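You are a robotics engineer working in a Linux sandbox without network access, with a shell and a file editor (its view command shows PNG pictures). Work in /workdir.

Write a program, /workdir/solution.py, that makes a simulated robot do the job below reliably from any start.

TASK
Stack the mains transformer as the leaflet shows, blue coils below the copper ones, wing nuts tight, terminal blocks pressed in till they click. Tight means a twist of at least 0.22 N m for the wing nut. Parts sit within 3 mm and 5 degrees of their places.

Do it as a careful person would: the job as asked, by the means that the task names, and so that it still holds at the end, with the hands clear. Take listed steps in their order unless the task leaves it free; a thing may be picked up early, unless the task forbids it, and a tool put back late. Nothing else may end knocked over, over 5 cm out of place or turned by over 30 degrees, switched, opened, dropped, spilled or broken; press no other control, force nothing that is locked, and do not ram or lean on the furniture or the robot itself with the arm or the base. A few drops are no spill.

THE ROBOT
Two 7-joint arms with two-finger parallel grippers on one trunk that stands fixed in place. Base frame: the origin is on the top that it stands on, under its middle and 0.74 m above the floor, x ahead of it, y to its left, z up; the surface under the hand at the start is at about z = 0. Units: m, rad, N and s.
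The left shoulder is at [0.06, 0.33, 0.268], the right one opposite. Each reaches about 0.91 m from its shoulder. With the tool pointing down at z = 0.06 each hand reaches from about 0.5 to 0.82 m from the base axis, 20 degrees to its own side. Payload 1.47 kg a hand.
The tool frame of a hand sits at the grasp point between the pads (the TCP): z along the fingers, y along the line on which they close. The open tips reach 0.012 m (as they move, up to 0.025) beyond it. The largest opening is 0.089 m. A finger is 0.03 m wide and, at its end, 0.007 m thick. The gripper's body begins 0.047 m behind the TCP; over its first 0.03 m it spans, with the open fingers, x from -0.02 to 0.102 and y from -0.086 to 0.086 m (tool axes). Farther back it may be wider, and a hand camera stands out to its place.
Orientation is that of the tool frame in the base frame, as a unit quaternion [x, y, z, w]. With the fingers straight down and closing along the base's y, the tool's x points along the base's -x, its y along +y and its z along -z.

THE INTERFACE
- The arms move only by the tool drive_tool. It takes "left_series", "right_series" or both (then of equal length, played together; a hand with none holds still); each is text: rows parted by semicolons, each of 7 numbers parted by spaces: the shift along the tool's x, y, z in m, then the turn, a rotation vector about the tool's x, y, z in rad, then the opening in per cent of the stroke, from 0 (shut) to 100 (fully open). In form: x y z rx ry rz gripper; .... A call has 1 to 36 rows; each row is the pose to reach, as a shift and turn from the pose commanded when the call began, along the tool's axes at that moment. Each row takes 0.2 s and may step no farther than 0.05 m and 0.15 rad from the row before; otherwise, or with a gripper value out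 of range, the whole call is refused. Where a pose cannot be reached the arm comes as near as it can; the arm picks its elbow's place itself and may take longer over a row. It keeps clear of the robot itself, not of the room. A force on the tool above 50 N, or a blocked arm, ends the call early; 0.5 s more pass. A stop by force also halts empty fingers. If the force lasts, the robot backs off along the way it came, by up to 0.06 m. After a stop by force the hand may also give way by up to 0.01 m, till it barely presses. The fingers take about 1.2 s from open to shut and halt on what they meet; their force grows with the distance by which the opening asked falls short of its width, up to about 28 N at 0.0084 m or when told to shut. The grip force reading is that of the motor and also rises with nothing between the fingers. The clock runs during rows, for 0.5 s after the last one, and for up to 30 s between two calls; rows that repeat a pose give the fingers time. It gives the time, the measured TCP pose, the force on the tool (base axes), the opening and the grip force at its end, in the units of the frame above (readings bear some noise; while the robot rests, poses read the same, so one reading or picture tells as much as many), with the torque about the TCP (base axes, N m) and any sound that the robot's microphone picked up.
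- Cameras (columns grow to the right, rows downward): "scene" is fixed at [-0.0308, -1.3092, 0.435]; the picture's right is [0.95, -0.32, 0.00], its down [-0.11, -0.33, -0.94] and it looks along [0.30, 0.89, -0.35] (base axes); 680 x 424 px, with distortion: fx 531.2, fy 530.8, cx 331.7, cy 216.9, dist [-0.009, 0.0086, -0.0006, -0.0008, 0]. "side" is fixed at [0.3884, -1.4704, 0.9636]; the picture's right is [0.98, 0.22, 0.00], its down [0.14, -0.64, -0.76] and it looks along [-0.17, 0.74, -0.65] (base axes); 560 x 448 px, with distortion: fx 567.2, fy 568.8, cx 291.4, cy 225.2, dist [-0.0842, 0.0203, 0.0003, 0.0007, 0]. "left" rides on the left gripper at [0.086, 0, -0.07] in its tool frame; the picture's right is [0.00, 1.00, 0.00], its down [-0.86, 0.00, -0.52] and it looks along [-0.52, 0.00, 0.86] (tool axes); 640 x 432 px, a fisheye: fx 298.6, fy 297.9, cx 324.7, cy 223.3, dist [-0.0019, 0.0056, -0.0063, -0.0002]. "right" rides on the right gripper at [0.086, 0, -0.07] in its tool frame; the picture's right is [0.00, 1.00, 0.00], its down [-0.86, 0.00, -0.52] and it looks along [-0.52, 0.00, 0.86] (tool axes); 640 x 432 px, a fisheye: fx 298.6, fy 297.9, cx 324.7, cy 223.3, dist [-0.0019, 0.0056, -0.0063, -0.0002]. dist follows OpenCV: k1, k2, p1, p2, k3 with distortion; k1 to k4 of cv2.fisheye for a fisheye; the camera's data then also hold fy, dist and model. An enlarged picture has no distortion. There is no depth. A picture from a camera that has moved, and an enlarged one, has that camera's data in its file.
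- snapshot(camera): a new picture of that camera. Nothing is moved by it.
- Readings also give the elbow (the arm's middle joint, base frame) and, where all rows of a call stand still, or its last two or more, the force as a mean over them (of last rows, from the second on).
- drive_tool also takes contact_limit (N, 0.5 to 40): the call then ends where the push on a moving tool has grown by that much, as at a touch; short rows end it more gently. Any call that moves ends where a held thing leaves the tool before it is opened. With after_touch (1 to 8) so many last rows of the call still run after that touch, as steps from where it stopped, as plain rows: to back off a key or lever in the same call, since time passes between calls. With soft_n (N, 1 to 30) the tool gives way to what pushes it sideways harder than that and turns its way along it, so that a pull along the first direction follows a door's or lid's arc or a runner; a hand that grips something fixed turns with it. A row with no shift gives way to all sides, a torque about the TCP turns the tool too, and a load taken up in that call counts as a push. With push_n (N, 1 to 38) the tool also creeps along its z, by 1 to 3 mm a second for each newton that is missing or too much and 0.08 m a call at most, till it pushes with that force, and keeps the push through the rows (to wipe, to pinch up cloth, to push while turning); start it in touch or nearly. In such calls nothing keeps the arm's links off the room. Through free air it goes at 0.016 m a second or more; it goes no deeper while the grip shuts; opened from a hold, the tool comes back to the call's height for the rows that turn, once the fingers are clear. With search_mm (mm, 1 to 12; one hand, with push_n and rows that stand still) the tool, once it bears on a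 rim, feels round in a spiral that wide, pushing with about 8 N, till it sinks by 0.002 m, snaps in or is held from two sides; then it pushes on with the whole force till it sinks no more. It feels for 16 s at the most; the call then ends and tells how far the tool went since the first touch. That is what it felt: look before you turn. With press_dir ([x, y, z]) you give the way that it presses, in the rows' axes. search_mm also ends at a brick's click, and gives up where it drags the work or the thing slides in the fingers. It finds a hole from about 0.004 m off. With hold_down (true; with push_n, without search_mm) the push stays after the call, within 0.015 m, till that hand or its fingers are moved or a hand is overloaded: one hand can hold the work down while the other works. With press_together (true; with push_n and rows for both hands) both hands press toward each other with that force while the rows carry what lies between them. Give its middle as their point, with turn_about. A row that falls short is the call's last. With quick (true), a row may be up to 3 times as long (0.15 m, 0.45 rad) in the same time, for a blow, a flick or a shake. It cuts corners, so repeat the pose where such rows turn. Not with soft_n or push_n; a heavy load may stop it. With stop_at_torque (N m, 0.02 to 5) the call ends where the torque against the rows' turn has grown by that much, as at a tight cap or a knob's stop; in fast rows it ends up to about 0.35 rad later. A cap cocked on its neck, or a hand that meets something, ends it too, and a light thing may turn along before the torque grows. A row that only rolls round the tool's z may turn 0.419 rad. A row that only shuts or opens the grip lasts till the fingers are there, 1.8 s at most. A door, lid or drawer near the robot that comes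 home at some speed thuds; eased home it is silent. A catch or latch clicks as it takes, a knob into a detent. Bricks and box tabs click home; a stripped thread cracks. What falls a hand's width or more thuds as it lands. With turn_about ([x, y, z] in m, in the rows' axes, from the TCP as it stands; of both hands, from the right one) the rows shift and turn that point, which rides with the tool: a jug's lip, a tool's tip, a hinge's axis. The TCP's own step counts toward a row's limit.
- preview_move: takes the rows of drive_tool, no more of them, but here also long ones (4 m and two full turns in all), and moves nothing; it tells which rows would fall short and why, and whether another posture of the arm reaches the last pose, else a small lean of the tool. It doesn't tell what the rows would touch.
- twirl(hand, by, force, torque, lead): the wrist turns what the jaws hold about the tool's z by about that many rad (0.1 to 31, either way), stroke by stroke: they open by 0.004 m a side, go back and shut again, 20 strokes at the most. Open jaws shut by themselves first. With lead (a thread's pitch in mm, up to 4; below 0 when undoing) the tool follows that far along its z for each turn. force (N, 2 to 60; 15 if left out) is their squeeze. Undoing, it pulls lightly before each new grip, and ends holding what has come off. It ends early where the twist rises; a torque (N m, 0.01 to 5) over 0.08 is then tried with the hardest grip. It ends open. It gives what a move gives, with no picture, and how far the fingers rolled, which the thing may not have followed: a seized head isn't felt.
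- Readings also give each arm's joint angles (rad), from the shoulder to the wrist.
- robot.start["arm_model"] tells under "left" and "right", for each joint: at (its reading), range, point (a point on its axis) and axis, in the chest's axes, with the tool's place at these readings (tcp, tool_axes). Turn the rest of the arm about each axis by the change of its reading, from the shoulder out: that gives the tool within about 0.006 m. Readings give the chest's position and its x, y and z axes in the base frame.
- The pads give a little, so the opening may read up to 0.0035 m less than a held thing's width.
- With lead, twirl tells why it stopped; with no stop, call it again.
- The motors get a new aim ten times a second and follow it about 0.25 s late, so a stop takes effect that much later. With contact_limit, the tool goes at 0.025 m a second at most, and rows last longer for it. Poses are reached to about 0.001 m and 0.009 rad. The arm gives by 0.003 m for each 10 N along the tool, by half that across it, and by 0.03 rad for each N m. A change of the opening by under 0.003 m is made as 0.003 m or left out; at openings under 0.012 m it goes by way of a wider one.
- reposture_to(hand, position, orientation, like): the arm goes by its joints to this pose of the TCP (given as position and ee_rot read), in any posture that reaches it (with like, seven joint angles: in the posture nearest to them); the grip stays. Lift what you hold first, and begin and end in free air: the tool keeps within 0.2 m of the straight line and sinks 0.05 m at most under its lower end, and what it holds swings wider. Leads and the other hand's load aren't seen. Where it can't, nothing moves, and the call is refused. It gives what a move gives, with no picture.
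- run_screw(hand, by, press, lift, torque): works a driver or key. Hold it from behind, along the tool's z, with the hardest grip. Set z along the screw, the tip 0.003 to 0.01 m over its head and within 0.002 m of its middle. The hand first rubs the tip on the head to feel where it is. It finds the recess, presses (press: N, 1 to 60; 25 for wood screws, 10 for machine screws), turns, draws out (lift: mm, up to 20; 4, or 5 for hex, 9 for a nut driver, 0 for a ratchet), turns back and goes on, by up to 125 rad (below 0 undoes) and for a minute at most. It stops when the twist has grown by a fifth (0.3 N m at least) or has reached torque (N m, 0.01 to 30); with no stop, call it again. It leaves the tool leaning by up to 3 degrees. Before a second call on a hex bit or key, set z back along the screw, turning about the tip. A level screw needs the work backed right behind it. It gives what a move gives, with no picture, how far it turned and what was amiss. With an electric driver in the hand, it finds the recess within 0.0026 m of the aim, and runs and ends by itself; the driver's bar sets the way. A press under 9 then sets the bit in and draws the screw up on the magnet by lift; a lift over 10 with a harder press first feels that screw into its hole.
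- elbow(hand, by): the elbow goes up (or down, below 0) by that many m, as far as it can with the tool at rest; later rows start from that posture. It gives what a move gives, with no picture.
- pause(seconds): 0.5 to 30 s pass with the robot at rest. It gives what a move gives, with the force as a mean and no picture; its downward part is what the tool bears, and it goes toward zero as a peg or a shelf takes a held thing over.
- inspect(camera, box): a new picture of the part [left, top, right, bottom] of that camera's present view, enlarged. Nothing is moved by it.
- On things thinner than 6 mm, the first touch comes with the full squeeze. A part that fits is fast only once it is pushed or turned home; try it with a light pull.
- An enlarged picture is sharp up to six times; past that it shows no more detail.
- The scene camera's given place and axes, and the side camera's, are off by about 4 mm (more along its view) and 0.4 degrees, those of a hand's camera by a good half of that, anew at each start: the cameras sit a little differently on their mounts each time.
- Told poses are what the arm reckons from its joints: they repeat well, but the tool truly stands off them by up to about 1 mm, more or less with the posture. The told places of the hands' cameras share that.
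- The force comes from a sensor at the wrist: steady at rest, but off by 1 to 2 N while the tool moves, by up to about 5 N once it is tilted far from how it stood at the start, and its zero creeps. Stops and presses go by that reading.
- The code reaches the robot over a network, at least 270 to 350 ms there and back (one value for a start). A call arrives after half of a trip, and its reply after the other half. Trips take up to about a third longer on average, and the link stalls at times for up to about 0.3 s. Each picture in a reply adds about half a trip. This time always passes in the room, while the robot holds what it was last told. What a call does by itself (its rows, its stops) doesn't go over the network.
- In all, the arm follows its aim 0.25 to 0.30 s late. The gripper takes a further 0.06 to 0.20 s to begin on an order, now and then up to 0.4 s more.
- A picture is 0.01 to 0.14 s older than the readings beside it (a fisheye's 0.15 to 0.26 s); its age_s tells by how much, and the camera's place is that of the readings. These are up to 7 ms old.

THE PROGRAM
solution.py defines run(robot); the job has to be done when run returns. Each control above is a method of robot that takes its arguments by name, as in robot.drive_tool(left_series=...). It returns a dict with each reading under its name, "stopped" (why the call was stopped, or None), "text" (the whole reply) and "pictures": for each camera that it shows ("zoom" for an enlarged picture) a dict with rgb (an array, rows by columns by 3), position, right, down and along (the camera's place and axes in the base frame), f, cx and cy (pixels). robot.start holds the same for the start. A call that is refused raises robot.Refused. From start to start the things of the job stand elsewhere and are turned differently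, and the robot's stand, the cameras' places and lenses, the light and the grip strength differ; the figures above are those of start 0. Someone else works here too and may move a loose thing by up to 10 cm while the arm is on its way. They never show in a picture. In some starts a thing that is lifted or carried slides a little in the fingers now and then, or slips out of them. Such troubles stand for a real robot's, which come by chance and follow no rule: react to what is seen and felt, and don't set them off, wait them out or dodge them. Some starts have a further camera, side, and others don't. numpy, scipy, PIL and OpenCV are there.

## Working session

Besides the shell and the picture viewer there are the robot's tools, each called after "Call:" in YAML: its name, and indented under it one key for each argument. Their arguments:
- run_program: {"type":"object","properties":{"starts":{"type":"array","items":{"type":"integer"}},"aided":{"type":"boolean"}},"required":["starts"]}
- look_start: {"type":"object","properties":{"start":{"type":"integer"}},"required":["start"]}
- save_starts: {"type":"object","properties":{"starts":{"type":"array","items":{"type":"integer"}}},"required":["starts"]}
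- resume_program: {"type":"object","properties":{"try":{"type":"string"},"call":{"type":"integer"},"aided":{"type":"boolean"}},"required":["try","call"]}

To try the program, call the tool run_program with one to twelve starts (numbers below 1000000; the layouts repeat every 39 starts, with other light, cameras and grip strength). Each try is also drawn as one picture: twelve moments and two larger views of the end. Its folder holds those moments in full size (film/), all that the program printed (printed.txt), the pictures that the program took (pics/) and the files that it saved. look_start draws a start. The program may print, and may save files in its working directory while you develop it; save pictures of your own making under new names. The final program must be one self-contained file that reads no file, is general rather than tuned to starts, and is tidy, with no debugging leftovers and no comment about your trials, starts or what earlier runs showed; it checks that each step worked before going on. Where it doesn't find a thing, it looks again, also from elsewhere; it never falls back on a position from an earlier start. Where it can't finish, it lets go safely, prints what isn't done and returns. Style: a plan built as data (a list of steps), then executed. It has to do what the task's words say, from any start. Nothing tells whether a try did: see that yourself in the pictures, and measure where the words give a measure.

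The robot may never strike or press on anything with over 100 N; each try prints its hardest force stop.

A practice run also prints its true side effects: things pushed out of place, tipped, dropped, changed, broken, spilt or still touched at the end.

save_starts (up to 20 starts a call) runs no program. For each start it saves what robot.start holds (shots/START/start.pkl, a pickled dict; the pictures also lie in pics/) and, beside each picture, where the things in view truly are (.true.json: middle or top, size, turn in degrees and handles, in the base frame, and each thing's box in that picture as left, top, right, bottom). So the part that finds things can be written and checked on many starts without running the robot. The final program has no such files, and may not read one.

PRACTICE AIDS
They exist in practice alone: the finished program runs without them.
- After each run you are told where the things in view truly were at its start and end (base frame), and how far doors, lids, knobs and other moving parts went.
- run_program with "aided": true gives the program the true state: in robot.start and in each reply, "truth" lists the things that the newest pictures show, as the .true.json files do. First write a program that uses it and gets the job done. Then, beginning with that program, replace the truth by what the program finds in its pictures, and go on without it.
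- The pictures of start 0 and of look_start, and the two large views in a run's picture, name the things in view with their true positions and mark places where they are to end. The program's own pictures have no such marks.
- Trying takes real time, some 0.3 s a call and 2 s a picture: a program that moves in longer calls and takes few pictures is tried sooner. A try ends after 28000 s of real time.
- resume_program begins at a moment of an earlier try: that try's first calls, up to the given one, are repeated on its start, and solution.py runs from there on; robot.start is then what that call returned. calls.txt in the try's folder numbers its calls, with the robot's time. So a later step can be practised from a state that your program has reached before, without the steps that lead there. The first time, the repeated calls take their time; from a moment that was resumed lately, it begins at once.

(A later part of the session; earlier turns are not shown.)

```bash
cd /workdir && cat src/c_vision.py
```

```text
# ---------------------------------------------------------------- pictures and model fitting

EDGE_FLOOR = 3.0                    # grey levels a pixel at which an edge counts by half
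SHARP = 0.9 * MM                    # the size of a pixel up to which small marks show
ON_TOP = np.array([5 * MM, 5 * MM, 0.05 * MM, 0.001, 0.001, 0.2])
LOOSE = np.array([5 * MM, 5 * MM, 3 * MM, 0.2, 0.2, 0.2])
AS_GRIPPED = np.array([1 * MM, 0.4 * MM, 0.15 * MM, 0.008, 0.008, 0.008])
# How a load may have moved between the pads, the likeliest first: the spans to sweep, and the play then left.
SLIDES = [((0, 0, 12 * MM, 0, 0, 0), (0.3 * MM, 0.4 * MM, 2 * MM, 0.008, 0.008, 0.008)),
          ((9 * MM, 0, 12 * MM, 0, 0, 0), (2 * MM, 0.4 * MM, 2 * MM, 0.008, 0.008, 0.008)),
          ((12 * MM, 0, 12 * MM, 0, 0.36, 0), (2 * MM, 0.4 * MM, 2 * MM, 0.012, 0.08, 0.012))]
MOUNT_PLAY = np.array([2.5 * MM] * 3 + [0.004] * 3)


def sample(image, pixels):
    flat = pixels.reshape(-1, 2).astype(np.float32)
    padded = np.pad(flat, ((0, -len(flat) % 1024), (0, 0))).reshape(-1, 1024, 2)
    values = cv2.remap(image, padded, None, cv2.INTER_LINEAR)
    return values.reshape(-1, image.shape[2])[:len(flat)].reshape(*pixels.shape[:-1], -1)


def edge_field(image, blur):
    """Edge strength (0 to 1) times the cosine and sine of twice the edge's direction."""
    smooth = cv2.GaussianBlur(image, (0, 0), blur)
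    gx, gy = (cv2.Sobel(smooth, cv2.CV_32F, *order) * (max(blur, 1.0) / 8) for order in ((1, 0), (0, 1)))
    xx, yy, xy = (gx * gx).mean(2), (gy * gy).mean(2), (gx * gy).mean(2)
    return np.dstack([yy - xx, -2 * xy]) / (xx + yy + EDGE_FLOOR ** 2)[..., None]


def doubled(directions):
    x, y = directions[..., 0], directions[..., 1]
    return np.stack([x * x - y * y, 2 * x * y], -1)


def colour_match(image, colour):
    """How well white-balanced pixels fit a named colour, from 0 to 1."""
    red, green, blue = np.moveaxis(np.log(image + 4), -1, 0)
    warm, leafy = red - blue, green - (red + blue) / 2
    margin = {
        "red": lambda: np.minimum(red - green - 0.45, -leafy - 0.15),
        "blue": lambda: np.minimum(-warm - 0.6, blue - green - 0.35),
        "green": lambda: leafy - 0.3,
        "wood": lambda: np.minimum(warm - 0.25, leafy + 0.05),
        "brown": lambda: np.minimum(warm - 0.25, leafy + 0.12),
        "copper": lambda: np.maximum(np.minimum(0.35 - np.hypot(warm - 0.08, 2 * leafy), green - 4.75),
                                     np.minimum(warm - 1.0, leafy + 0.15)),
        "grey": lambda: 0.35 - np.hypot(warm, 2 * leafy),
    }[colour]()
    return np.clip(0.5 + margin / 0.2, 0, 1)


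class Picture:
    """A picture of a hand's camera. The hand holds the correction of the camera's mount."""

    def __init__(self, data, hand):
        self.data, self.hand = data, hand
        self.tool, self.opening = hand.pose, hand.opening
        self.image = data["rgb"].astype(np.float32)
        axes = Rotation.from_matrix(np.stack([data["right"], data["down"], data["along"]], 1)).as_matrix()
        self.told_mount = inverse(self.tool) @ make_pose(axes, data["position"])
        self.cache = {}

    @property
    def camera(self):
        return self.tool @ self.hand.mount_error @ self.told_mount

    def project(self, points):
        data = self.data
        local = to_local(self.camera, points)
        if data.get("model") == "fisheye":
            off_axis = np.maximum(np.hypot(local[..., 0], local[..., 1]), 1e-9)
            angle = np.minimum(np.arctan2(off_axis, local[..., 2]), 1.3)
            scale = angle * np.polyval([*data["dist"][::-1], 1], angle ** 2) / off_axis
        else:
            scale = 1 / np.maximum(local[..., 2], 1e-3)
        return local[..., :2] * scale[..., None] * (data["f"], data.get("fy", data["f"])) + (data["cx"], data["cy"])

    def inside(self, pixels):
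        height, width = self.image.shape[:2]
        within = (pixels > 3).all(-1) & (pixels < (width - 4, height - 4)).all(-1)
        if self.data.get("model") == "fisheye":
            within &= np.linalg.norm(pixels - (self.data["cx"], self.data["cy"]), axis=-1) < self.data["f"]
        return within

    def footprint(self):
        """The part of the bench (x, y from and to) that the picture shows well."""
        ticks = np.arange(-0.4, 0.41, 0.02)
        points = np.array(list(itertools.product(ticks, ticks, [0.0]))) + self.camera[:3, 3] * (1, 1, 0)
        steep = unit(self.camera[:3, 3] - points)[:, 2] > 0.74
        points = points[self.inside(self.project(points)) & steep, :2]
        return np.concatenate([points.min(0, initial=9), points.max(0, initial=-9)])

    def pixel_size(self, point):
        return np.linalg.norm(point - self.camera[:3, 3]) / self.data["f"]

    def directions(self, points, tangents):
        pixels = self.project(points)
        return pixels, unit(self.project(points + 1e-4 * tangents) - pixels)

    def filtered(self, function, blur):
        blur = 0.7 * 1.5 ** max(0, round(math.log(max(blur, 0.7) / 0.7, 1.5)))
        if (function, blur) not in self.cache:
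            self.cache[function, blur] = function(self.image, blur)
        return self.cache[function, blur]

    def balanced(self, pixels, blur=0.0):
        """Colours at the pixels, with the cast of the picture's grey parts taken out."""
        if "cast" not in self.cache:
            colours = self.image[::4, ::4].reshape(-1, 3) + 1
            grey = colours[(colours.max(1) < 1.35 * colours.min(1)) & (colours.min(1) > 40)]
            self.cache["cast"] = np.median(grey / grey.mean(1, keepdims=True), 0) if len(grey) > 500 else 1
        image = self.filtered(blurred, blur) if blur else self.image
        return (sample(image, pixels) / self.cache["cast"]).astype(np.float32)

    def unhidden(self, points, others):
        eye = self.camera[:3, 3]
        sights = unit(points - eye)
        free = self.inside(self.project(points))
        free &= ~hidden_by(hand_solids(self.opening), to_local(self.tool, eye), to_local(self.tool, points), -0.8 * MM)
        for thing in others:
            pose = self.tool @ self.hand.in_hand if thing is self.hand.load else thing.pose
            offset = pose[:3, 3] - eye
            near = free & (offset @ offset - (sights @ offset) ** 2 < (thing.shape.radius + 2 * MM) ** 2)
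            if near.any():
                free[near] = ~hidden_by(thing.shape.solids, to_local(pose, eye), to_local(pose, points[near]), -0.8 * MM)
        return free

    def shows(self, thing, others):
        """Whether the thing is in plain view, and not far off."""
        points = to_world(thing.pose, thing.shape.edges[:, :3])
        steep = unit(self.camera[:3, 3] - thing.pose[:3, 3])[2] > 0.74
        return steep and self.unhidden(points, [other for other in others if other.shape.edges.size]).mean() > 0.7

    def explained(self, things):
        """A mask of the pixels that the hand and the things take up; of a board, only its rim."""
        mask = np.zeros(self.image.shape[:2], np.uint8)
        grid = np.array(list(itertools.product((-1, -0.5, 0, 0.5, 1), repeat=3)))
        solids = [(hand_solids(self.opening), self.tool)]
        for thing in things:
            if thing.kind == "board":
                rim = self.project(to_world(thing.pose, thing.shape.edges[:, :3]))
                for column, row in np.clip(rim, -99, 999).astype(int).tolist():
                    cv2.circle(mask, (column, row), 3, 1, -1)
            elif thing.kind not in ("pedestal", "blocks"):
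                solids.append((thing.shape.solids, thing.pose))
        for solid, pose in [(solid, pose) for group, pose in solids for solid in group]:
            points = to_world(pose, solid[:3] + grid * (solid[3:6] + 2 * MM))
            points = points[(points[:, 2] > -5 * MM) & (points[:, 2] < self.camera[2, 3] - 0.02)]
            if len(points):
                cv2.fillConvexPoly(mask, cv2.convexHull(np.clip(self.project(points), -999, 1999).astype(np.int32)), 1)
        return mask[..., None].astype(np.float32)

    def off_known_edges(self, things, width):
        """A mask that leaves out the edges of the things."""
        mask = np.ones(self.image.shape[:2], np.uint8)
        for thing in things:
            edges = self.visible_edges(thing.shape, thing.pose, [other for other in things if other is not thing])
            strokes = [self.project(to_world(thing.pose, edges[:, :3] + ahead * edges[:, 3:])) for ahead in (-width, width)]
            cv2.polylines(mask, np.stack(strokes, 1).astype(np.int32), False, 0,
                          max(1, round(width / self.pixel_size(thing.pose[:3, 3]))))
        return mask[..., None].astype(np.float32)

    def visible_edges(self, shape, pose, others):
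        eye = to_local(pose, self.camera[:3, 3])
        edges = shape.outline(eye)
        edges = edges[~hidden_by(shape.solids, eye, edges[:, :3], 0.45 * MM)]
        return edges[self.unhidden(to_world(pose, edges[:, :3]), others)]


def blurred(image, blur):
    return cv2.GaussianBlur(image, (0, 0), blur)


def nearest_edges(picture, points, tangents, reach):
    """For each model sample: the edge found across it, the way across, and whether there is one."""
    pixels, along = picture.directions(points, tangents)
    across = along[:, ::-1] * (-1, 1)
    span = max(1.5, reach / picture.pixel_size(points.mean(0)))
    step = max(0.5, span / 8)
    offsets = np.arange(-math.ceil(span / step) - 2, math.ceil(span / step) + 3) * step
    grid = (pixels[:, None, None] + offsets[:, None, None] * across[:, None, None]
            + np.arange(-2, 3)[:, None] * max(1.0, step) * along[:, None, None])
    profile = sample(picture.filtered(blurred, step), grid).mean(2)
    slope = np.sqrt(((profile[:, 2:] - profile[:, :-2]) ** 2).mean(2))
    before, peak, after = slope[:, :-2], slope[:, 1:-1], slope[:, 2:]
    offsets = offsets[2:-2]
    merit = ((peak >= before) & (peak > after)) * peak / (peak + 12) * np.exp(-0.7 * (offsets / span) ** 2)
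    best = (np.arange(len(points)), merit.argmax(1))
    fine = 0.5 * (before - after)[best] / np.minimum((before - 2 * peak + after)[best], -1e-6)
    found = (merit[best] > 0) & (peak[best] > 2.0)
    return pixels + across * (offsets[best[1]] + step * np.clip(fine, -1, 1))[:, None], across, found


def edge_equations(picture, shape, pose, others, reach):
    """Distances (m) from the model's edges to the seen ones, their points, and their gradients."""
    edges = picture.visible_edges(shape, pose, others)
    if len(edges) < 6:
        return np.zeros(0), np.zeros((0, 3)), np.zeros((0, 3))
    points = to_world(pose, edges[:, :3])
    seen, across, found = nearest_edges(picture, points, edges[:, 3:] @ pose[:3, :3].T, reach)
    pixels = picture.project(points)
    gradient = np.stack([((picture.project(points + 1e-5 * e) - pixels) * across).sum(1) for e in np.eye(3)], 1) / 1e-5
    scale = np.linalg.norm(gradient, axis=1)
    return (((seen - pixels) * across).sum(1) / scale)[found], points[found], (gradient / scale[:, None])[found]


def twist_rows(frame, points, gradient):
    local = gradient @ frame[:3, :3]
    return np.hstack([local, np.cross(to_local(frame, points), local)])


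def refine(shape, pose, pictures, others, play=ON_TOP, axes=np.eye(3), reach=2 * MM, calibrate=False):
    """Moves the model onto the pictures' edges, within play along axes; may fit the mount too."""
    start = make_pose(axes, pose[:3, 3])
    hand = pictures[0].hand
    play = np.concatenate([play, MOUNT_PLAY if calibrate else np.full(6, 1e-9)])
    twist = np.concatenate([np.zeros(6), to_twist(hand.mount_error) if calibrate else np.zeros(6)])
    body = inverse(start) @ pose
    for stage in np.repeat(np.geomspace(reach, min(reach, 0.45 * MM), 4), 2):
        normal, pull = np.diag(play ** -2.0), -twist * play ** -2.0
        for picture in pictures:
            miss, points, gradient = edge_equations(picture, shape, pose, others, stage)
            rows = np.hstack([twist_rows(make_pose(axes, pose[:3, 3]), points, gradient),
                              -twist_rows(picture.tool, points, gradient)])
            noise = max(stage / 3, 0.4 * picture.pixel_size(pose[:3, 3]))
            weights = 0.25 / (noise ** 2 + miss ** 2)
            normal += rows.T @ (rows * weights[:, None])
            pull += rows.T @ (miss * weights)
        twist += play * np.linalg.solve(normal * np.outer(play, play), pull * play)
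        pose = start @ from_twist(twist[:6]) @ body
        if calibrate:
            hand.mount_error = from_twist(twist[6:])
    return pose


def wrong_marks(shape, pose, picture, others):
    """For each mark in plain view, whether it is as green as the middle of its face and should not be, or the reverse."""
    marks = np.array(shape.marks).reshape(-1, 4)
    points, middles = to_world(pose, marks[:, :3] * MM), to_world(pose, marks[:, :3] * (0, MM, MM))
    facing = (unit(middles - pose[:3, 3]) * unit(picture.camera[:3, 3] - points)).sum(1) > 0.35
    at_mark, at_middle = np.log(picture.balanced(picture.project(np.array([points, middles]))) + 4) @ (-0.5, 1, -0.5)
    return ((at_mark > 0.55 * at_middle) != marks[:, 3])[facing & picture.unhidden(points, others)]


def support(shape, pose, pictures, others):
    """How much of the model's visible outline the pictures bear out; about 1 for a good fit."""
    votes, faults = [], []
    for picture in pictures:
        if shape.marks and picture.pixel_size(pose[:3, 3]) < SHARP:
            faults += list(wrong_marks(shape, pose, picture, others))
        edges = picture.visible_edges(shape, pose, others)
        if len(edges):
            pixels, along = picture.directions(to_world(pose, edges[:, :3]), edges[:, 3:] @ pose[:3, :3].T)
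            strengths = picture.filtered(edge_field, 0.2 * MM / picture.pixel_size(pose[:3, 3]))
            votes += list((sample(strengths, pixels) * doubled(along)).sum(1))
    return float(np.sum(votes) / max(len(votes), 30) / shape.crisp - 0.4 * np.sum(faults) / max(len(faults), 4))


def sweep(shape, pose, pictures, others, spans, step, axes=np.eye(3)):
    """The best pose on a grid that runs over spans (three shifts, three turns) along axes."""
    steps = [step] * 3 + [min(1.2 * step / shape.radius, 0.12)] * 3
    ticks = [np.arange(-round(span / s), round(span / s) + 1) * s for span, s in zip(spans, steps)]
    shifts = np.array(list(itertools.product(*ticks[:3]))) @ axes.T
    best = (-1.0, pose)
    for angles in itertools.product(*ticks[3:]):
        turned = make_pose(Rotation.from_rotvec(axes @ angles).as_matrix() @ pose[:3, :3], pose[:3, 3])
        total, count = np.zeros(len(shifts)), 0
        for picture in pictures:
            edges = picture.visible_edges(shape, turned, others)
            edges = edges[::1 + len(edges) // 150]
            if len(edges):
                points = to_world(turned, edges[:, :3])
                along = picture.directions(points, edges[:, 3:] @ turned[:3, :3].T)[1]
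                strengths = picture.filtered(edge_field, 0.4 * step / picture.pixel_size(pose[:3, 3]))
                total += (sample(strengths, picture.project(points + shifts[:, None])) * doubled(along)).sum((1, 2))
                count += len(edges)
        scores = total / max(count, 30)
        if scores.max() > best[0]:
            best = (scores.max(), shift(*shifts[scores.argmax()]) @ turned)
    return best[1]


def fit_mount(thing, pictures, others):
    """Fits the thing and the camera's mount together, starting from where each view alone puts the thing."""
    shape, hand, rows, sides = thing.shape, pictures[0].hand, [np.eye(6)[2:] * [[9], [0.1], [0.1], [0.1]]], [np.zeros(4)]
    hand.mount_error = np.eye(4)
    for picture in pictures:
        pose = sweep(shape, thing.pose, [picture], others, (16 * MM, 16 * MM, 0, 0, 0, 0.04), 2 * MM)
        pose = refine(shape, pose, [picture], others, reach=3 * MM)
        if support(shape, pose, [picture], others) > 0.5:
            sight = unit(pose[:3, 3] - picture.camera[:3, 3])
            across = np.eye(3) - np.outer(sight, sight)
            rows.append(across @ np.hstack([np.eye(3), -picture.tool[:3, :3]]))
            sides.append(across @ (pose - thing.pose)[:3, 3])
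    shifts = np.linalg.lstsq(np.vstack(rows), np.concatenate(sides), rcond=None)[0]
    hand.mount_error = shift(*shifts[3:])
    return refine(shape, shift(*shifts[:2]) @ thing.pose, pictures, others, reach=4 * MM, calibrate=True)


def axes_along(closing, way):
    """Axes with z along way, and y as near to the closing axis as can be."""
    across = unit(np.cross(closing, way))
    return np.stack([across, np.cross(way, across), way], 1)


def fit_load(shape, gripped, picture, others):
    """The pose of a part between the fingers, its support, and whether it has slid. One picture tells
    its distance poorly, so that is left as it was gripped unless a slide fits plainly better."""
    closing, sight = picture.tool[:3, Y], unit(gripped[:3, 3] - picture.camera[:3, 3])
    held = refine(shape, gripped, [picture], others, AS_GRIPPED, axes_along(closing, sight), reach=1.5 * MM)
    best, axes = (held, support(shape, held, [picture], others), False), axes_along(closing, way_up(picture.tool))
    for spans, play in SLIDES:
        if best[1] < 0.95:
            pose = sweep(shape, gripped, [picture], others, spans, 1.1 * MM, axes)
            pose = refine(shape, pose, [picture], others, np.array(play), axes, reach=1.5 * MM)
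            score = support(shape, pose, [picture], others)
            best = (pose, score, True) if score > best[1] + 0.13 else best
    return best


def face_colour(shape, pose, picture, others):
    """How well the colour of the thing's upper face fits."""
    spots, level = shape.face.points, shape.face.level
    points = to_world(pose @ inverse(shape.rests[0].pose), np.c_[spots, np.full(len(spots), level)])
    votes = colour_match(picture.balanced(picture.project(points)), shape.colour)[picture.unhidden(points, others)]
    return float(votes.sum() / max(len(votes), 1))


def body_colour(shape, pose, pictures, others):
    """How well the colour within the thing's outline fits."""
    points = to_world(pose, shape.inner)
    votes = [vote for picture in pictures for vote in
             colour_match(picture.balanced(picture.project(points)), shape.colour)[picture.unhidden(points, others)]]
    return float(np.sum(votes) / max(len(votes), 1))


def cast_edges(shape, pose, sight):
    """The edges that show along the line of sight: their points and directions in the base's axes."""
    eye = to_local(pose, pose[:3, 3] - sight)
    edges = shape.outline(eye)
    edges = edges[~hidden_by(shape.solids, eye, edges[:, :3], 0.45 * MM)]
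    return to_world(pose, edges[:, :3]), edges[:, 3:] @ pose[:3, :3].T


def kernel_of(points, tangents, face, cell, half):
    """Edges and points of the thing's own colour, all in a plane, as a correlation kernel."""
    kernel = np.zeros((2 * half + 1, 2 * half + 1, 3), np.float32)
    columns, rows = np.rint(points / cell + half).astype(int).T
    np.add.at(kernel[..., :2], (rows, columns), doubled(unit(tangents)) / len(rows))
    columns, rows = np.rint(face / cell + half).astype(int).T
    np.add.at(kernel[..., 2], (rows, columns), 0.5 / len(rows))
    return kernel


def face_template(shape, heading, cell):
    points, tangents = cast_edges(shape, turn(Z, heading) @ shape.rests[0].pose, np.array([0, 1e-3, -5]))
    level = (abs(points[:, 2] - shape.face.level) < 2.5 * MM) & (abs(tangents[:, 2]) < 0.5)
    half = math.ceil(np.linalg.norm(points[level, :2], axis=1).max() / cell) + 1
    spots = shape.face.points @ turn(Z, heading)[:2, :2].T
    return kernel_of(points[level, :2], tangents[level, :2], spots, cell, half)


def layers_of(picture, plane, colour, trusted):
    """The picture laid out on a plane: the edges, where they are trusted, and the lack of the colour."""
    pixels = picture.project(plane)
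    middle = plane[len(plane) // 2, plane.shape[1] // 2]
    blur = 0.4 * np.linalg.norm(plane[0, 1] - plane[0, 0]) / picture.pixel_size(middle)
    view = blurred(picture.balanced(pixels, blur * (blur > 1)), 0.5)
    layers = np.dstack([edge_field(view, 1.0) * sample(trusted, pixels), colour_match(view, colour) - 1])
    return np.where(picture.inside(pixels)[..., None], layers, (0, 0, -1)).astype(np.float32)


def detect(kind, floor, picture, area, others, count):
    """Likely poses of a kind laid out on a floor, from its upper face; area is x, y from and to."""
    shape = SHAPES[kind]
    cell = float(np.clip(shape.radius / 25, 1.4 * MM, 3 * MM))
    margin = shape.radius + 2 * cell
    xs, ys = (np.arange(area[k] - margin, area[k + 2] + margin, cell) for k in (X, Y))
    plane = np.dstack([*np.meshgrid(xs, ys), np.full((len(ys), len(xs)), floor + shape.face.level)])
    layers = layers_of(picture, plane, shape.colour, 1 - picture.explained(others))
    best, headings = np.full(plane.shape[:2], -1.0), np.zeros(plane.shape[:2])
    for heading in np.arange(0, shape.face.period + 1e-6, min(2.2 * cell / shape.radius, 0.2)):
        kernel = face_template(shape, heading, cell)
        scores = np.pad(cv2.matchTemplate(layers, kernel, cv2.TM_CCORR), len(kernel) // 2, constant_values=-1)
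        headings[scores > best] = heading
        best = np.maximum(best, scores)
    best[(plane[..., :2] < area[:2]).any(2) | (plane[..., :2] > area[2:]).any(2)] = -1
    poses = (shift(*plane[peak][:2], floor) @ turn(Z, headings[peak]) @ shape.rests[0].pose
             for peak in peaks(best - 0.15, plane, max(0.012, 0.3 * shape.radius)))
    free = (pose for pose in poses
            if all(distance_to(t.shape.solids, to_local(t.pose, pose[:3, 3])) > -1 * MM for t in others))
    return list(itertools.islice(free, count))


@functools.cache
def all_tips(kind, spacing):
    """Turns that tip a kind in all ways that look different, its rests first."""
    shape, ups = SHAPES[kind], np.zeros((0, 3))
    turns = np.array(shape.alike + shape.similar * bool(shape.marks))[:, :3, :3]
    rests = [(lying.pose[2, :3], 0.1) for lying in shape.rests]
    for up, apart in rests + [(up, spacing) for up in unit(np.random.default_rng(0).normal(size=(2000, 3)))]:
        if (turns @ up @ ups.T).max(initial=0) < math.cos(apart):
            ups = np.vstack([ups, up])
    return [tipped_up(np.eye(4), up) for up in ups]


def body_template(shape, pose, sight, cell, half):
    """The whole thing, cast along the line of sight on the level of its middle."""
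    cast = np.vstack([np.eye(2), -sight[:2] / sight[2]])
    points, tangents = cast_edges(shape, pose, sight)
    return kernel_of(points @ cast, tangents @ cast, to_world(pose, shape.inner) @ cast, cell, half)


def fresh_layers(picture, planes, colour, others, cell):
    """For each plane, its layers without what the other things account for, and where it shows."""
    trusted = picture.off_known_edges(others, 2.5 * cell)
    for plane in planes:
        shown = picture.unhidden(plane.reshape(-1, 3), others).reshape(*plane.shape[:2], 1).astype(np.float32)
        yield layers_of(picture, plane, colour, trusted) * shown, shown[..., 0]


def peaks(scores, places, apart):
    """The indices of the highest scores that lie apart, the highest first."""
    while scores.max(initial=0) > 0:
        peak = np.unravel_index(scores.argmax(), scores.shape)
        scores[np.linalg.norm(places - places[peak], axis=-1) < apart] = 0
        yield peak


def busy_spots(kind, pictures, area, others):
    """Points at which edges of all directions crowd in the colour of a small thing; the best come first."""
    shape, cell = SHAPES[kind], 1.4 * MM
    blur = 0.45 * shape.radius / cell
    xs, ys = (np.arange(area[k], area[k + 2], cell) for k in (X, Y))
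    planes = np.stack(np.meshgrid(xs, ys, np.arange(0.01, 0.16, 0.02)), -1).transpose(2, 0, 1, 3)
    total, count = np.zeros((2, *planes.shape[:3]))
    for picture in pictures:
        for k, (layers, shown) in enumerate(fresh_layers(picture, planes, shape.colour, others, cell)):
            edges = layers[..., :2]
            crowd = blurred(np.linalg.norm(edges, axis=2), blur) - np.linalg.norm(blurred(edges, blur), axis=2)
            total[k] += np.sqrt(np.maximum(crowd, 0) * blurred((1 + layers[..., 2]) * shown, 0.7 * blur))
            count[k] += blurred(shown, blur)
    scores = total / (count + 0.7) * np.array([is_borne(shape, plane, others, cell) for plane in planes])
    return (planes[peak] for peak in peaks(scores, planes * (1, 1, 0.4), 25 * MM))


def is_borne(shape, places, others, cell):
    """Whether a thing could lie with its middle at the places: near to something, and not within it."""
    gaps = np.array([places[..., Z], *(distance_to(t.shape.solids, to_local(t.pose, places)) for t in others)])
    bearers = [True, *(thing.kind not in ("robot", "leaflet") for thing in others)]
    return (gaps[bearers].min(0) < min(shape.radius, 55 * MM)) & (gaps.min(0) > -2 * cell)


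def search(kind, pictures, middle, spans, others, count, grain=1.0):
    """Likely poses of a kind that may lie any way at all, within spans of a point; the best come first."""
    shape = SHAPES[kind]
    cell = grain * float(np.clip(shape.radius / 22, 1.3 * MM, 2.6 * MM))
    sights = [middle - picture.camera[:3, 3] for picture in pictures]
    half = math.ceil(shape.radius / cell / abs(unit(np.array(sights))[:, Z]).min()) + 1
    reach = math.ceil(spans[X] / cell)
    size = fft.next_fast_len(2 * (half + reach) + 1, True)
    ticks = (np.arange(size) - half - reach) * cell
    levels = np.arange(max(middle[Z] - spans[Z], 3 * MM), middle[Z] + spans[Z], 3.5 * cell)
    planes = np.stack(np.meshgrid(middle[X] + ticks, middle[Y] + ticks, levels), -1).transpose(2, 0, 1, 3)
    places = planes[:, half:half + 2 * reach + 1, half:half + 2 * reach + 1]
    borne = np.array([is_borne(shape, level, others, cell) for level in places], bool).reshape(places.shape[:3])
    if not borne.any():
        return []
    planes, places, borne = (each[borne.any((1, 2))] for each in (planes, places, borne))
    spectra = [[layers for layers, _ in fresh_layers(picture, planes, shape.colour, others, cell)]
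               for picture in pictures]
    spectra = fft.rfft2(np.concatenate(spectra, -1).transpose(0, 3, 1, 2))
    turns = [turn(Z, heading) @ tip for tip in all_tips(kind, 0.24 * grain ** 2)
             for heading in np.arange(0, 2 * math.pi, 2.5 * cell / shape.radius)]
    best, which = np.full(borne.shape, -1.0, np.float32), np.zeros(borne.shape, int)
    for k, pose in enumerate(turns):
        kernels = np.dstack([body_template(shape, pose, sight, cell, half) for sight in sights])
        product = np.einsum("lcyx,cyx->lyx", spectra, fft.rfft2(kernels.transpose(2, 0, 1), (size, size)).conj())
        scores = fft.irfft2(product, (size, size))[:, :2 * reach + 1, :2 * reach + 1] / len(pictures)
        better = (scores > best) & borne
        best[better], which[better] = scores[better], k
    return [shift(*places[peak]) @ turns[which[peak]]
            for peak in itertools.islice(peaks(best, places, spans[X] / 6), count)]
```

```bash
cd /workdir && cat src/d_arm.py src/e_bench.py
```

```text
# ---------------------------------------------------------------- arms and hands

STROKE, EMPTY = 0.0887, 1.2 * MM
ROW_SHIFT, ROW_TURN, ROWS_A_CALL = 0.045, 0.135, 36
JOINT_MARGIN, WRIST = 0.08, 0.25     # the wrist lies about that far behind the TCP
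FAR = 30 * MM


def polar(poses, base):
    """Radius and bearing from an arm's base, height, bearing less heading, and lean."""
    x, y = poses[..., 0, 3] - base[0], poses[..., 1, 3] - base[1]
    bearing = np.arctan2(y, x)
    twist = wrapped(bearing - heading_of(poses))
    return np.stack([np.hypot(x, y), bearing, poses[..., 2, 3], twist, lean_of(poses)], -1)


def heading_of(poses):
    return np.arctan2(poses[..., 0, 1], -poses[..., 1, 1])


def lean_of(poses):
    return np.arctan2(poses[..., 2, 0], -poses[..., 2, 2])


def from_polar(place, base):
    radius, bearing, height, twist, lean = place
    position = (base[0] + radius * math.cos(bearing), base[1] + radius * math.sin(bearing), height)
    return tool_pose(position, bearing - twist, lean)


class Arm:
    """The joints of one arm, to judge beforehand which poses it reaches in comfort."""

    def __init__(self, model, chest):
        axes, points = np.array(model["axis"]) @ chest[:3, :3].T, to_world(chest, np.array(model["point"]))
        self.at, self.base, self.hand_side = np.array(model["at"]), points[0], round(axes[0, 2])
        self.low, self.high = (np.array(model["range"]) + (JOINT_MARGIN, -JOINT_MARGIN)).T
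        self.tool = chest @ make_pose(np.transpose(model["tool_axes"]), model["tcp"])
        self.axes, self.points = np.c_[axes, np.zeros(7)], np.c_[points, np.ones(7)]
        self.screws = np.zeros((7, 4, 4))
        self.screws[:, :3, :3] = np.cross(np.eye(3), axes[:, None])
        self.screws[:, :3, 3] = np.cross(points, axes)

    def forward(self, joints):
        """Tool poses, and each joint's axis and a point on it."""
        frames, axes, points = np.tile(np.eye(4), (len(joints), 1, 1)), [], []
        for k, screw in enumerate(self.screws):
            axes.append(frames[:, :3] @ self.axes[k])
            points.append(frames[:, :3] @ self.points[k])
            angle = (joints[:, k] - self.at[k])[:, None, None]
            frames = frames @ (np.eye(4) + np.sin(angle) * screw + (1 - np.cos(angle)) * (screw @ screw))
        return frames @ self.tool, np.stack(axes, 1), np.stack(points, 1)

    def solve(self, poses):
        """Joint angles for the poses, and a cost that grows near the limits (inf: out of reach)."""
        place = polar(poses @ shift(z=-WRIST), self.base)
        joints = np.tile([0.0, 0.2, 0.0, 2.0, 0.0, 1.0, 0.0], (len(poses), 1))
        joints[:, 0], joints[:, 6] = self.hand_side * place[:, 1], self.hand_side * place[:, 3]
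        freedom = np.array([1, 1, 0.25, 1, 1, 1, 1])
        for _ in range(24):
            tools, axes, points = self.forward(joints)
            turns = Rotation.from_matrix(poses[:, :3, :3] @ tools[:, :3, :3].swapaxes(1, 2)).as_rotvec()
            miss = np.c_[poses[:, :3, 3] - tools[:, :3, 3], 0.3 * turns]
            rates = np.dstack([np.cross(axes, tools[:, None, :3, 3] - points), 0.3 * axes]) * freedom[:, None]
            step = (rates @ np.linalg.solve(rates.swapaxes(1, 2) @ rates + 2e-4 * np.eye(6), miss[..., None]))[..., 0]
            step /= np.maximum(1, abs(step).max(1, keepdims=True) / 0.35)
            joints = np.clip(joints + step * freedom, self.low, self.high)
        room = np.minimum(joints - self.low, self.high - joints).min(1)
        stretch = np.linalg.norm(points[:, 5] - self.base, axis=1)
        cost = (0.6 * np.clip(1 - room / 0.3, 0, 1) + np.clip((stretch - 0.6) / 0.04, 0, 2)
                + 0.3 * abs(joints[:, 2]) + 0.2 * joints[:, 4] ** 2 + 0.03 * joints[:, 6] ** 2)
        return joints, np.where((np.linalg.norm(miss, axis=1) < 1.5 * MM) & (stretch < 0.643), cost, np.inf)

    def solve_many(self, poses):
        """The same, solving only one of the poses that lie close together."""
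        first, back = alike_among(poses, (0.1, 0.1, 0.1, 0.012))
        return tuple(result[back] for result in self.solve(poses[first]))

    def link_balls(self, joints):
        """Balls (x, y, z, radius) round the wrist and forearm."""
        points = self.forward(joints)[2]
        shares = np.array([0.0, 0.25, 0.5])[:, None]
        middles = points[:, None, 5] * (1 - shares) + points[:, None, 3] * shares
        return np.dstack([middles, np.full(middles.shape[:2], (0.085, 0.07, 0.075))])


def tip_balls(opening):
    """Balls (x, y, z, radius) that fill the finger tips, in the tool frame."""
    y, tip = opening / 2 / MM, tip_reach(opening) / MM
    half = [(x, y + out, tip - 1.2, 1.2) for x in (-14.3, -7, 0, 7, 14.3) for out in (1.2, 5.8)]
    half += [(x, y + 3.5, tip - back, 3.5) for x in (-12, -4, 4, 12) for back in (6, 13)]
    return np.vstack([half, np.multiply(half, (1, -1, 1, 1))]) * MM


def hand_balls(opening):
    """Balls that fill fingers, body and camera."""
    y, tip = opening / 2 / MM, tip_reach(opening) / MM
    half = [(x, y + 3.5, tip - back, 3.5) for x in (-12, 12) for back in (22, 31, 40)]
    half += [(x, y + 7, tip - back, 7) for x in (-4, 4) for back in (21, 32, 43)]
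    half += [(x, y + out, tip - back, 13) for x in (-3, 3) for out, back in ((12, 53), (24, 65), (36, 79))]
    half += [(x, y, -53, 6) for x in (-15.5, -5, 5, 15.5) for y in (4, 12, 21, 31)]
    half += [(0, 11, -68, 20), (0, 32, -68, 20), (0, 26, -95, 28), (0, 15, -140, 40),
             (-42, 10, -105, 16), (-42, 10, -122, 16)]
    middle = [(93, 0, -83, 25), (50, 0, -122, 12), (64, 0, -112, 12), (78, 0, -103, 12),
              (0, 0, -190, 54), (0, 0, -255, 78)]
    return np.vstack([tip_balls(opening), np.vstack([half, np.multiply(half, (1, -1, 1, 1)), middle]) * MM])


def load_balls(shape):
    """Balls that fill a carried part, in its own frame."""
    radius = max(shape.half_sizes.min(), 7 * MM)
    ticks = [np.linspace(-1, 1, math.ceil(half / radius)) * max(half - radius, 0) for half in shape.half_sizes]
    return np.array([(*middle, 1.3 * radius) for middle in itertools.product(*ticks)])


def moved_balls(poses, balls):
    middles = balls[..., :3] @ poses[..., :3, :3].swapaxes(-1, -2) + poses[..., None, :3, 3]
    return np.concatenate([middles, np.broadcast_to(balls[..., 3:], (*middles.shape[:-1], 1))], -1)


def clearance(balls, things, above=-np.inf, below=np.inf):
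    """The least distance, up to FAR, of each set of balls from the solids whose tops lie in a range."""
    flat = np.ascontiguousarray(balls.reshape(-1, 4).T)
    gaps, lows, highs = np.full(flat.shape[1], FAR), flat[:3] - flat[3] - FAR, flat[:3] + flat[3] + FAR
    for thing in things:
        solids = thing.shape.solids
        middles, halves = to_world(thing.pose, solids[:, :3]), solids[:, 3:6] @ abs(thing.pose[:3, :3].T)
        chosen = (above < (middles + halves)[:, Z]) & ((middles + halves)[:, Z] <= below)
        if chosen.any():
            low, high = (middles - halves)[chosen].min(0)[:, None], (middles + halves)[chosen].max(0)[:, None]
            near = np.flatnonzero(((highs > low) & (lows < high)).all(0))
            if len(near):
                local = to_local(thing.pose, flat[:3, near].T)
                gaps[near] = np.minimum(gaps[near], distance_to(solids[chosen], local) - flat[3, near])
    return gaps.reshape(balls.shape[:-1]).min(-1)


def between(start, end, shift_step=ROW_SHIFT, turn_step=ROW_TURN):
    """Evenly spaced poses after start up to end."""
    twist = to_twist(inverse(start) @ end)
    count = max(1, math.ceil(np.linalg.norm(twist[:3]) / shift_step - 1e-6),
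                math.ceil(np.linalg.norm(twist[3:]) / turn_step - 1e-6))
    return [start @ from_twist(twist * k / count) for k in range(1, count + 1)]


class Hand:
    """One arm with its gripper and camera.

    Rows count from the commanded pose, which the robot does not tell and reaches with some
    scatter. It is kept as aim: the sum of the rows, drawn toward the readings.
    """

    def __init__(self, robot, name):
        self.robot, self.name = robot, name
        start = robot.start
        self.arm = Arm(start["arm_model"][name], make_pose(np.transpose(start["chest axes"]), start["chest position"]))
        self.mount_error, self.calibrated = np.eye(4), False
        self.load, self.heard = None, ""
        self.gripped = self.in_hand = np.eye(4)     # the load in the tool frame: as gripped, as last seen
        self.read(start)
        self.asked, self.empty = self.opening, EMPTY    # the opening asked for, and that under which the load is gone
        self.lens = Picture(start["pictures"][name], self)

    def read(self, reply, aim=None, trust=0.35):
        self.pose = make_pose(Rotation.from_quat(reply[self.name + "_ee_rot"]).as_matrix(),
                              reply[self.name + "_position"])
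        self.aim = self.pose if aim is None else aim @ from_twist(trust * to_twist(inverse(aim) @ self.pose))
        self.opening = reply[self.name + "_opening"]
        self.joints = np.array(reply[self.name + "_joint angles"])
        self.force = np.array(reply[self.name + "_ft_force"])
        self.torque = np.array(reply[self.name + "_wrist_torque"])
        self.heard += str(reply.get("heard", ""))
        if self.load:
            self.load.pose = self.pose @ self.in_hand

    @property
    def clicked(self):
        """Whether a push fit has been heard to go home, and not to come out again."""
        return max(self.heard.rfind("snap"), self.heard.rfind("click")) > self.heard.rfind("pop")

    def series(self, poses):
        share = float(np.clip(100 * self.asked / STROKE, 0, 100))
        rows = np.array([to_twist(inverse(self.aim) @ pose) for pose in poses])
        for before, row in zip(rows, rows[1:]):
            if np.linalg.norm(row[3:] - before[3:]) > math.pi:
                row[3:] -= 2 * math.pi * unit(row[3:])
        return {self.name + "_series": ";".join(" ".join(f"{v:.5f}" for v in (*row, share)) for row in rows)}

    def drive(self, rows, trust=0.35, **options):
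        """Plays the poses as rows, and tells why the robot stopped early, if it did."""
        reply = self.robot.drive_tool(**self.series(rows), **options)
        short = any("out of reach" in key for key in reply)
        self.read(reply, None if short or reply["stopped"] or "push_n" in options else rows[-1], trust)
        self.check_load(reply)
        if short:
            raise OutOfReach(f"the {self.name} arm fell short")
        return reply["stopped"]

    def check_load(self, reply):
        if self.load and self.opening < self.empty:
            raise Lost(f"the {self.load.kind} slipped from the fingers")
        if self.load and "left the tool" in str(reply["stopped"]):
            for _ in range(2):
                self.set_fingers(self.asked)
            raise Blocked(f"the {self.load.kind} has shifted in the fingers")

    def reposture(self, pose):
        """Goes by the joints to a plain posture at the pose, and tells whether the robot would."""
        try:
            reply = self.robot.reposture_to(hand=self.name, position=pose[:3, 3].tolist(),
                                            orientation=Rotation.from_matrix(pose[:3, :3]).as_quat().tolist(),
                                            like=self.arm.solve(pose[None])[0][0].tolist())
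        except self.robot.Refused:
            return False
        self.read(reply)
        self.check_load(reply)
        return True

    def follow(self, poses):
        """Moves through free air along the poses."""
        rows = [row for a, b in zip([self.aim, *poses], poses) for row in between(a, b)]
        while rows:
            rows = between(self.aim, rows[0])[:-1] + rows + rows[-1:] * (len(rows) < ROWS_A_CALL)
            way = [self.aim, *rows[:ROWS_A_CALL]]
            if self.drive(way[1:], 0.35 if len(rows) < 5 else 0.8):
                reached = np.argmin([np.linalg.norm(row - self.pose) for row in way])
                self.drive(between(self.aim, way[max(reached - 2, 0)]))
                raise Blocked(f"the {self.name} arm met something on its way")
            rows = rows[ROWS_A_CALL:]

    def lower(self, pose, limit, step, way=UP):
        """Comes straight down to the pose until the push grows by limit; tells how far short of it that was."""
        height = (self.aim - pose)[:3, 3] @ way
        top = raised(pose, height, way)
        rows = between(self.aim, top, 1 * MM, 0.02) + between(top, pose, max(step, height / 24))
        stopped = self.drive(rows[-ROWS_A_CALL:], 0.1, contact_limit=limit)
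        short = (self.pose - pose)[:3, 3] @ way
        if stopped and gap_between(self.pose, raised(pose, short, way)) < 1.5 * MM:
            self.aim = raised(pose, short, way)
        return short

    def sink(self, pose, limit, step):
        """Lowers again after each touch, for as long as that gains ground."""
        before, short = np.inf, self.lower(pose, limit, step)
        while 1.5 * MM < short < before - 0.6 * MM:
            before, short = short, self.lower(pose, limit, step)
        return short

    def rise(self, height):
        self.follow([raised(self.aim, height)])

    def lift_elbow(self):
        """Long moves let the elbow drift to one side, where the joints soon reach their stops."""
        if abs(self.joints[2]) > 0.7:
            with contextlib.suppress(self.robot.Refused):
                self.read(self.robot.elbow(hand=self.name, by=0.2), self.aim, 0.0)

    def roll(self, axis, angle, step, descent=0.0, **options):
        """Turns clockwise about the upright through the point axis, sinking by descent."""
        shares = np.linspace(0, 1, 1 + min(math.ceil(abs(angle) / step), ROWS_A_CALL))[1:]
        return self.drive([shift(*axis[:2], -descent * share) @ turn(Z, -angle * share) @ shift(*-axis[:2]) @ self.aim
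                           for share in shares], **options)

    def arc_to(self, end, bulge):
        """Poses that swing the wrist round the arm's base. For a wide turn the tool hangs straight
        on the way, since turning it while it leans can wind the wrist up against its stops."""
        ends = np.array([tool_pose(pose[:3, 3], heading_of(pose), lean_of(pose)) for pose in (self.pose, end)])
        first, last = polar(ends @ shift(z=-WRIST), self.arm.base)
        first[2], last[2] = ends[:, 2, 3]
        if abs(first[3]) > 2 and first[3] * self.arm.hand_side * self.joints[6] < 0:
            first[3] -= math.copysign(2 * math.pi, first[3])
        corners = np.array([first[3:], (first[3], 0), (last[3], 0), last[3:]])
        corners = corners if abs(last - first)[3] > 0.7 else corners[[0, -1]]
        turned = np.cumsum(np.r_[0, abs(np.diff(corners, axis=0)).max(1) + 1e-6])
        change = abs(last - first)
        shares = np.linspace(0, 1, 2 + int(max(change[0] / 0.03, change[1] * max(first[0], last[0]) / 0.03,
                                               turned[-1] / 0.12)))
        places = first + shares[:, None] * (last - first)
        places[:, 0] += bulge * np.sin(math.pi * shares) ** 0.5
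        places[:, 3:] = np.transpose([np.interp(shares * turned[-1], turned, column) for column in corners.T])
        poses = np.array([from_polar(place, self.arm.base) for place in places]) @ shift(z=WRIST)
        poses[:, 2, 3] = places[:, 2]
        return np.array([poses[0], *(pose for pair in zip(poses, poses[1:]) for pose in between(*pair, 0.032))])

    def would_reach(self, poses):
        poses = poses[::-1][::1 + len(poses) // ROWS_A_CALL][::-1]
        return "fall short" not in self.robot.preview_move(**self.series(poses))["text"]

    def set_fingers(self, opening):
        self.asked = min(opening, STROKE)
        self.drive([self.aim] * 2, 0.0)

    def snapshot(self):
        return Picture(self.robot.snapshot(camera=self.name)["pictures"][self.name], self)

    def zoom(self, point, size):
        """An enlarged picture that spans size at the point."""
        point = to_world(self.lens.tool @ inverse(self.pose), point)
        height, width = self.lens.image.shape[:2]
        half = int(np.clip(size / 2 / self.lens.pixel_size(point), 45, 170))
        column, row = np.clip(self.lens.project(point), half, (width - half, height - half)).astype(int).tolist()
        box_asked = [column - half, row - half, column + half, row + half]
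        return Picture(self.robot.inspect(camera=self.name, box=box_asked)["pictures"]["zoom"], self)

    def balls(self):
        """Balls round the hand and what it carries, in the tool frame."""
        own = hand_balls(max(self.opening, self.asked))
        return np.vstack([own, moved_balls(self.in_hand, load_balls(self.load.shape))]) if self.load else own


# ---------------------------------------------------------------- what lies on the bench

# For each kind: how many there are, and the heights (mm) of what it may be laid out on.
KIT = {"board": (1, [0]), "bar": (1, [12]), "spacer": (4, [17]), "blue coil": (2, [0]), "copper coil": (2, [0]),
       "sleeve": (2, [10]), "washer": (2, [18]), "yoke": (1, [0]), "terminal": (2, [0, 10]), "nut": (2, [0, 10])}
LANDMARKS = ("bar", "spacer", "blue coil")
BENCH_HALF_WIDTH, SMALL = 0.56, 40 * MM
FOUND_SUPPORT, FOUND_COLOUR = 0.4, 0.45


def overlap(one, other):
    return np.concatenate([np.maximum(one[:2], other[:2]), np.minimum(one[2:], other[2:])])


def square_about(pose, half):
    return np.concatenate([pose[:2, 3] - half, pose[:2, 3] + half])


def distinct(things):
    """The things by falling score, less those that lie within a better one."""
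    kept = []
    for thing in sorted(things, key=lambda thing: -thing.score):
        if all(gap_between(thing.pose, other.pose) > min(thing.shape.radius, 20 * MM) for other in kept):
            kept.append(thing)
    return kept


class Bench:
    """The things that have been found, and where."""

    def __init__(self):
        self.things = [Thing("robot", np.eye(4))]
        self.fitted = {}        # the parts that are in place, with their seats
        self.room = Thing("room", np.eye(4))
        self.area = np.array([-0.05, -1.05, 0.7, 0.7])

    def of_kind(self, kind):
        return [thing for thing in self.things if thing.kind == kind]

    def loose(self, kind):
        return [thing for thing in self.of_kind(kind) if thing not in self.fitted]

    def besides(self, *left_out):
        return [thing for thing in self.things if thing not in left_out]

    def covers(self, pose):
        return (pose[:2, 3] > self.area[:2]).all() and (pose[:2, 3] < self.area[2:]).all()

    def obstacles(self, hand, *left_out):
        return self.besides(*left_out) + [self.room, Thing("parked arm", shift(hand.arm.base[0], -hand.arm.base[1]))]

    def floor_under(self, point):
        """The height of the highest low top of a holder under the point."""
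        column = np.array([(point[0], point[1], z) for z in np.arange(40, -1, -1) * MM])
        gaps = np.min([distance_to(thing.shape.solids, to_local(thing.pose, column))
                       for thing in self.things if not thing.shape.pinches], 0)
        return float(column[gaps < 0.5 * MM, 2].max(initial=0.0))

    def judged(self, kind, pose, picture):
        pose = refine(SHAPES[kind], pose, [picture], self.things, reach=3 * MM)
        return Thing(kind, pose, support(SHAPES[kind], pose, [picture], self.things))

    def candidates(self, kind, floor, picture):
        """Things of the kind in the picture, laid out on the floor: the bench, their own holder or the board."""
        shape, strip = SHAPES[kind], picture.camera[1, 3] + np.array([-9, -0.22, 9, 0.22])
        area = overlap(overlap(self.area, picture.footprint()), strip)
        for board in self.of_kind("board") if floor and not shape.holder else []:
            area = overlap(area, square_about(board.pose, board.shape.radius))
        for pose in detect(kind, floor, picture, area, self.things, 8) if min(area[2:] - area[:2]) > 0.02 else []:
            borne = shape.holder or bool(floor) == bool(self.floor_under(pose[:3, 3]))
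            if borne and face_colour(shape, pose, picture, self.things) > FOUND_COLOUR / 2:
                thing = self.judged(kind, pose, picture)
                if thing.score > FOUND_SUPPORT and face_colour(shape, thing.pose, picture, self.things) > FOUND_COLOUR:
                    yield thing

    def find(self, kind, count, pictures, floors):
        """The likeliest things of the kind, as they are laid out on one of the floors."""
        found = distinct([thing for picture in pictures * bool(count) for floor in floors
                          for thing in self.candidates(kind, floor * MM, picture)])[:count + 4]
        for thing in found:
            views = [self.judged(kind, thing.pose, picture).score for picture in pictures
                     if picture.shows(thing, self.things)]
            thing.score = float(np.mean([thing.score, *views]))
        return [thing for thing in distinct(found)[:count] if thing.score > FOUND_SUPPORT]

    def clash(self, shape, pose):
        """How much of a thing would lie within the bench or the known things."""
        def depths(points):
            gaps = [distance_to(thing.shape.solids, to_local(thing.pose, points)) for thing in self.things]
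            return -np.min([points[:, Z], *gaps], 0)

        return (2 * np.mean(depths(to_world(pose, shape.edges[:, :3])) > 2.5 * MM)
                + np.average(depths(to_world(pose, shape.inner)) > 1.2 * MM, weights=shape.bulk))

    def weighed(self, kind, pose, pictures, play):
        """The thing, fitted to the pictures; it scores less where it is hidden, in other things or off colour."""
        shape = SHAPES[kind]
        pose = refine(shape, pose, pictures, self.things, play, reach=4 * MM)
        shown, in_all = (sum(len(picture.visible_edges(shape, pose, others)) for picture in pictures)
                         for others in (self.things, []))
        clash = min(self.clash(shape, raised(pose, doubt)) for doubt in (0, 5 * pictures[0].pixel_size(pose[:3, 3])))
        known = any(np.linalg.norm((twin.pose - pose)[:3, 3]) < 11 * MM for twin in self.of_kind(kind))
        off_colour = max(FOUND_COLOUR - body_colour(shape, pose, pictures, self.things), 0) * (shape.colour != "grey")
        score = support(shape, pose, pictures, self.things) * min(2.5 * shown / (in_all + 1), 1)
        return Thing(kind, pose, score - clash - known - off_colour)

    def guesses(self, kind, near, pictures):
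        """Where a thing may have fallen or been moved to from the pose near, the likeliest first."""
        shape = SHAPES[kind]
        if shape.radius < SMALL:
            spots = busy_spots(kind, pictures, square_about(near, 0.2), self.things)
            found = [pose for spot in itertools.islice(spots, 6 if shape.colour == "grey" else 4)
                     for pose in search(kind, pictures, spot, [0.6 * shape.radius + 4 * MM] * 3, self.things, 2, 1.25)]
        else:
            found = search(kind, pictures, np.array([*near[:2, 3], 0.08]), (0.15, 0.15, 0.08), self.things, 8, 1.5)
        things = [self.weighed(kind, pose, pictures, LOOSE) for pose in found]
        below = max((self.weighed(kind, raised(near, -drop), pictures, LOOSE)
                     for drop in np.arange(0, max(near[2, 3], MM), 6 * MM)), key=lambda each: each.score)
        return distinct([replace(below, score=below.score + 0.15), *things])

    def locate(self, kind, guess, pictures):
        """The best fit of a thing that may lie any way at all, near the guess."""
        def best_of(poses):
            return max((self.weighed(kind, pose, pictures, LOOSE) for pose in poses), key=lambda each: each.score)

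        shape = SHAPES[kind]
        thing = best_of([guess, *search(kind, pictures, guess[:3, 3], [24 * MM] * 3, self.things, 4)])
        thing = best_of([thing.pose, sweep(shape, thing.pose, pictures, self.things, (0, 0, 0, 0, 0, math.pi), 2 * MM)])
        levers = np.r_[1, 1, 1, np.hypot(np.roll(shape.half_sizes, 1), np.roll(shape.half_sizes, 2))]
        for nudge in np.random.default_rng(0).normal(size=(40, 6)) * 3 * MM / levers:
            if thing.score < 0.9:
                thing = max(thing, best_of([thing.pose @ from_twist(nudge)]), key=lambda each: each.score)
        thing = best_of([thing.pose @ other for other in (np.eye(4), *shape.similar)])
        floor = floor_of(shape, thing.pose)
        flat = self.weighed(kind, levelled(shape, thing.pose, floor), pictures, ON_TOP)
        if flat.score < thing.score - 0.04:
            return thing
        known = self.floor_under(flat.pose[:3, 3])
        return replace(flat, pose=levelled(shape, flat.pose, known if abs(floor - known) < 3 * MM else floor))

    def find_core(self, pictures):
        self.things += self.find("core", 1, pictures, [0])
        if not self.of_kind("core"):
            return False
        middle = self.of_kind("core")[0].pose[1, 3]
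        self.room.pose = shift(y=middle)
        self.area[1::2] = middle - BENCH_HALF_WIDTH, middle + BENCH_HALF_WIDTH
        shape = SHAPES["leaflet"]
        near = [picture for picture in pictures if abs(picture.camera[1, 3] - middle) < 0.45]
        pose = sweep(shape, shift(0.51, middle) @ shape.rests[0].pose, near, [], (0.08, 0.25, 0, 0, 0, 0.2), 6 * MM)
        self.things.append(Thing("leaflet", refine(shape, pose, near, [], ON_TOP, reach=8 * MM)))
        return True

    def find_kit(self, kinds, pictures):
        """Looks for what is missing of the kinds, as they are laid out; tells whether all are there now."""
        for kind in kinds:
            shape, (count, floors) = SHAPES[kind], KIT[kind]
            for thing in self.find(kind, count - len(self.of_kind(kind)), pictures, floors):
                self.things.append(thing)
                if shape.holder:
                    self.things.append(Thing(shape.holder, raised(thing.pose, -thing.pose[2, 3])))
            for board in self.of_kind("board"):
                if sum(side * np.sign(to_local(board.pose, thing.pose[:3, 3])[Y])
                       for name, side in (("sleeve", 1), ("washer", -1)) for thing in self.of_kind(name)) < 0:
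                    board.pose = board.pose @ turn(Z, math.pi)
        return all(len(self.of_kind(kind)) == KIT[kind][0] for kind in kinds)

    def free_spots(self, thing, near):
        """Bare places on the bench for the thing, spread out, the best first."""
        xs, ys = np.arange(0.14, 0.52, 0.02), np.arange(self.area[1] + 0.1, self.area[3] - 0.1, 0.02)
        points = np.array(list(itertools.product(xs, ys, [5 * MM])))
        room = np.min([distance_to(t.shape.solids, to_local(t.pose, points)) for t in self.besides(thing)], 0)
        room -= thing.shape.radius
        cost = np.linalg.norm(points[:, :2] - near, axis=1) + 5 * np.clip(0.06 - room, 0, None)
        cost[room < 15 * MM] = np.inf
        while np.isfinite(cost.min()):
            best = points[cost.argmin()]
            cost[np.linalg.norm(points - best, axis=1) < 0.09] = np.inf
            yield shift(best[0], best[1])
```

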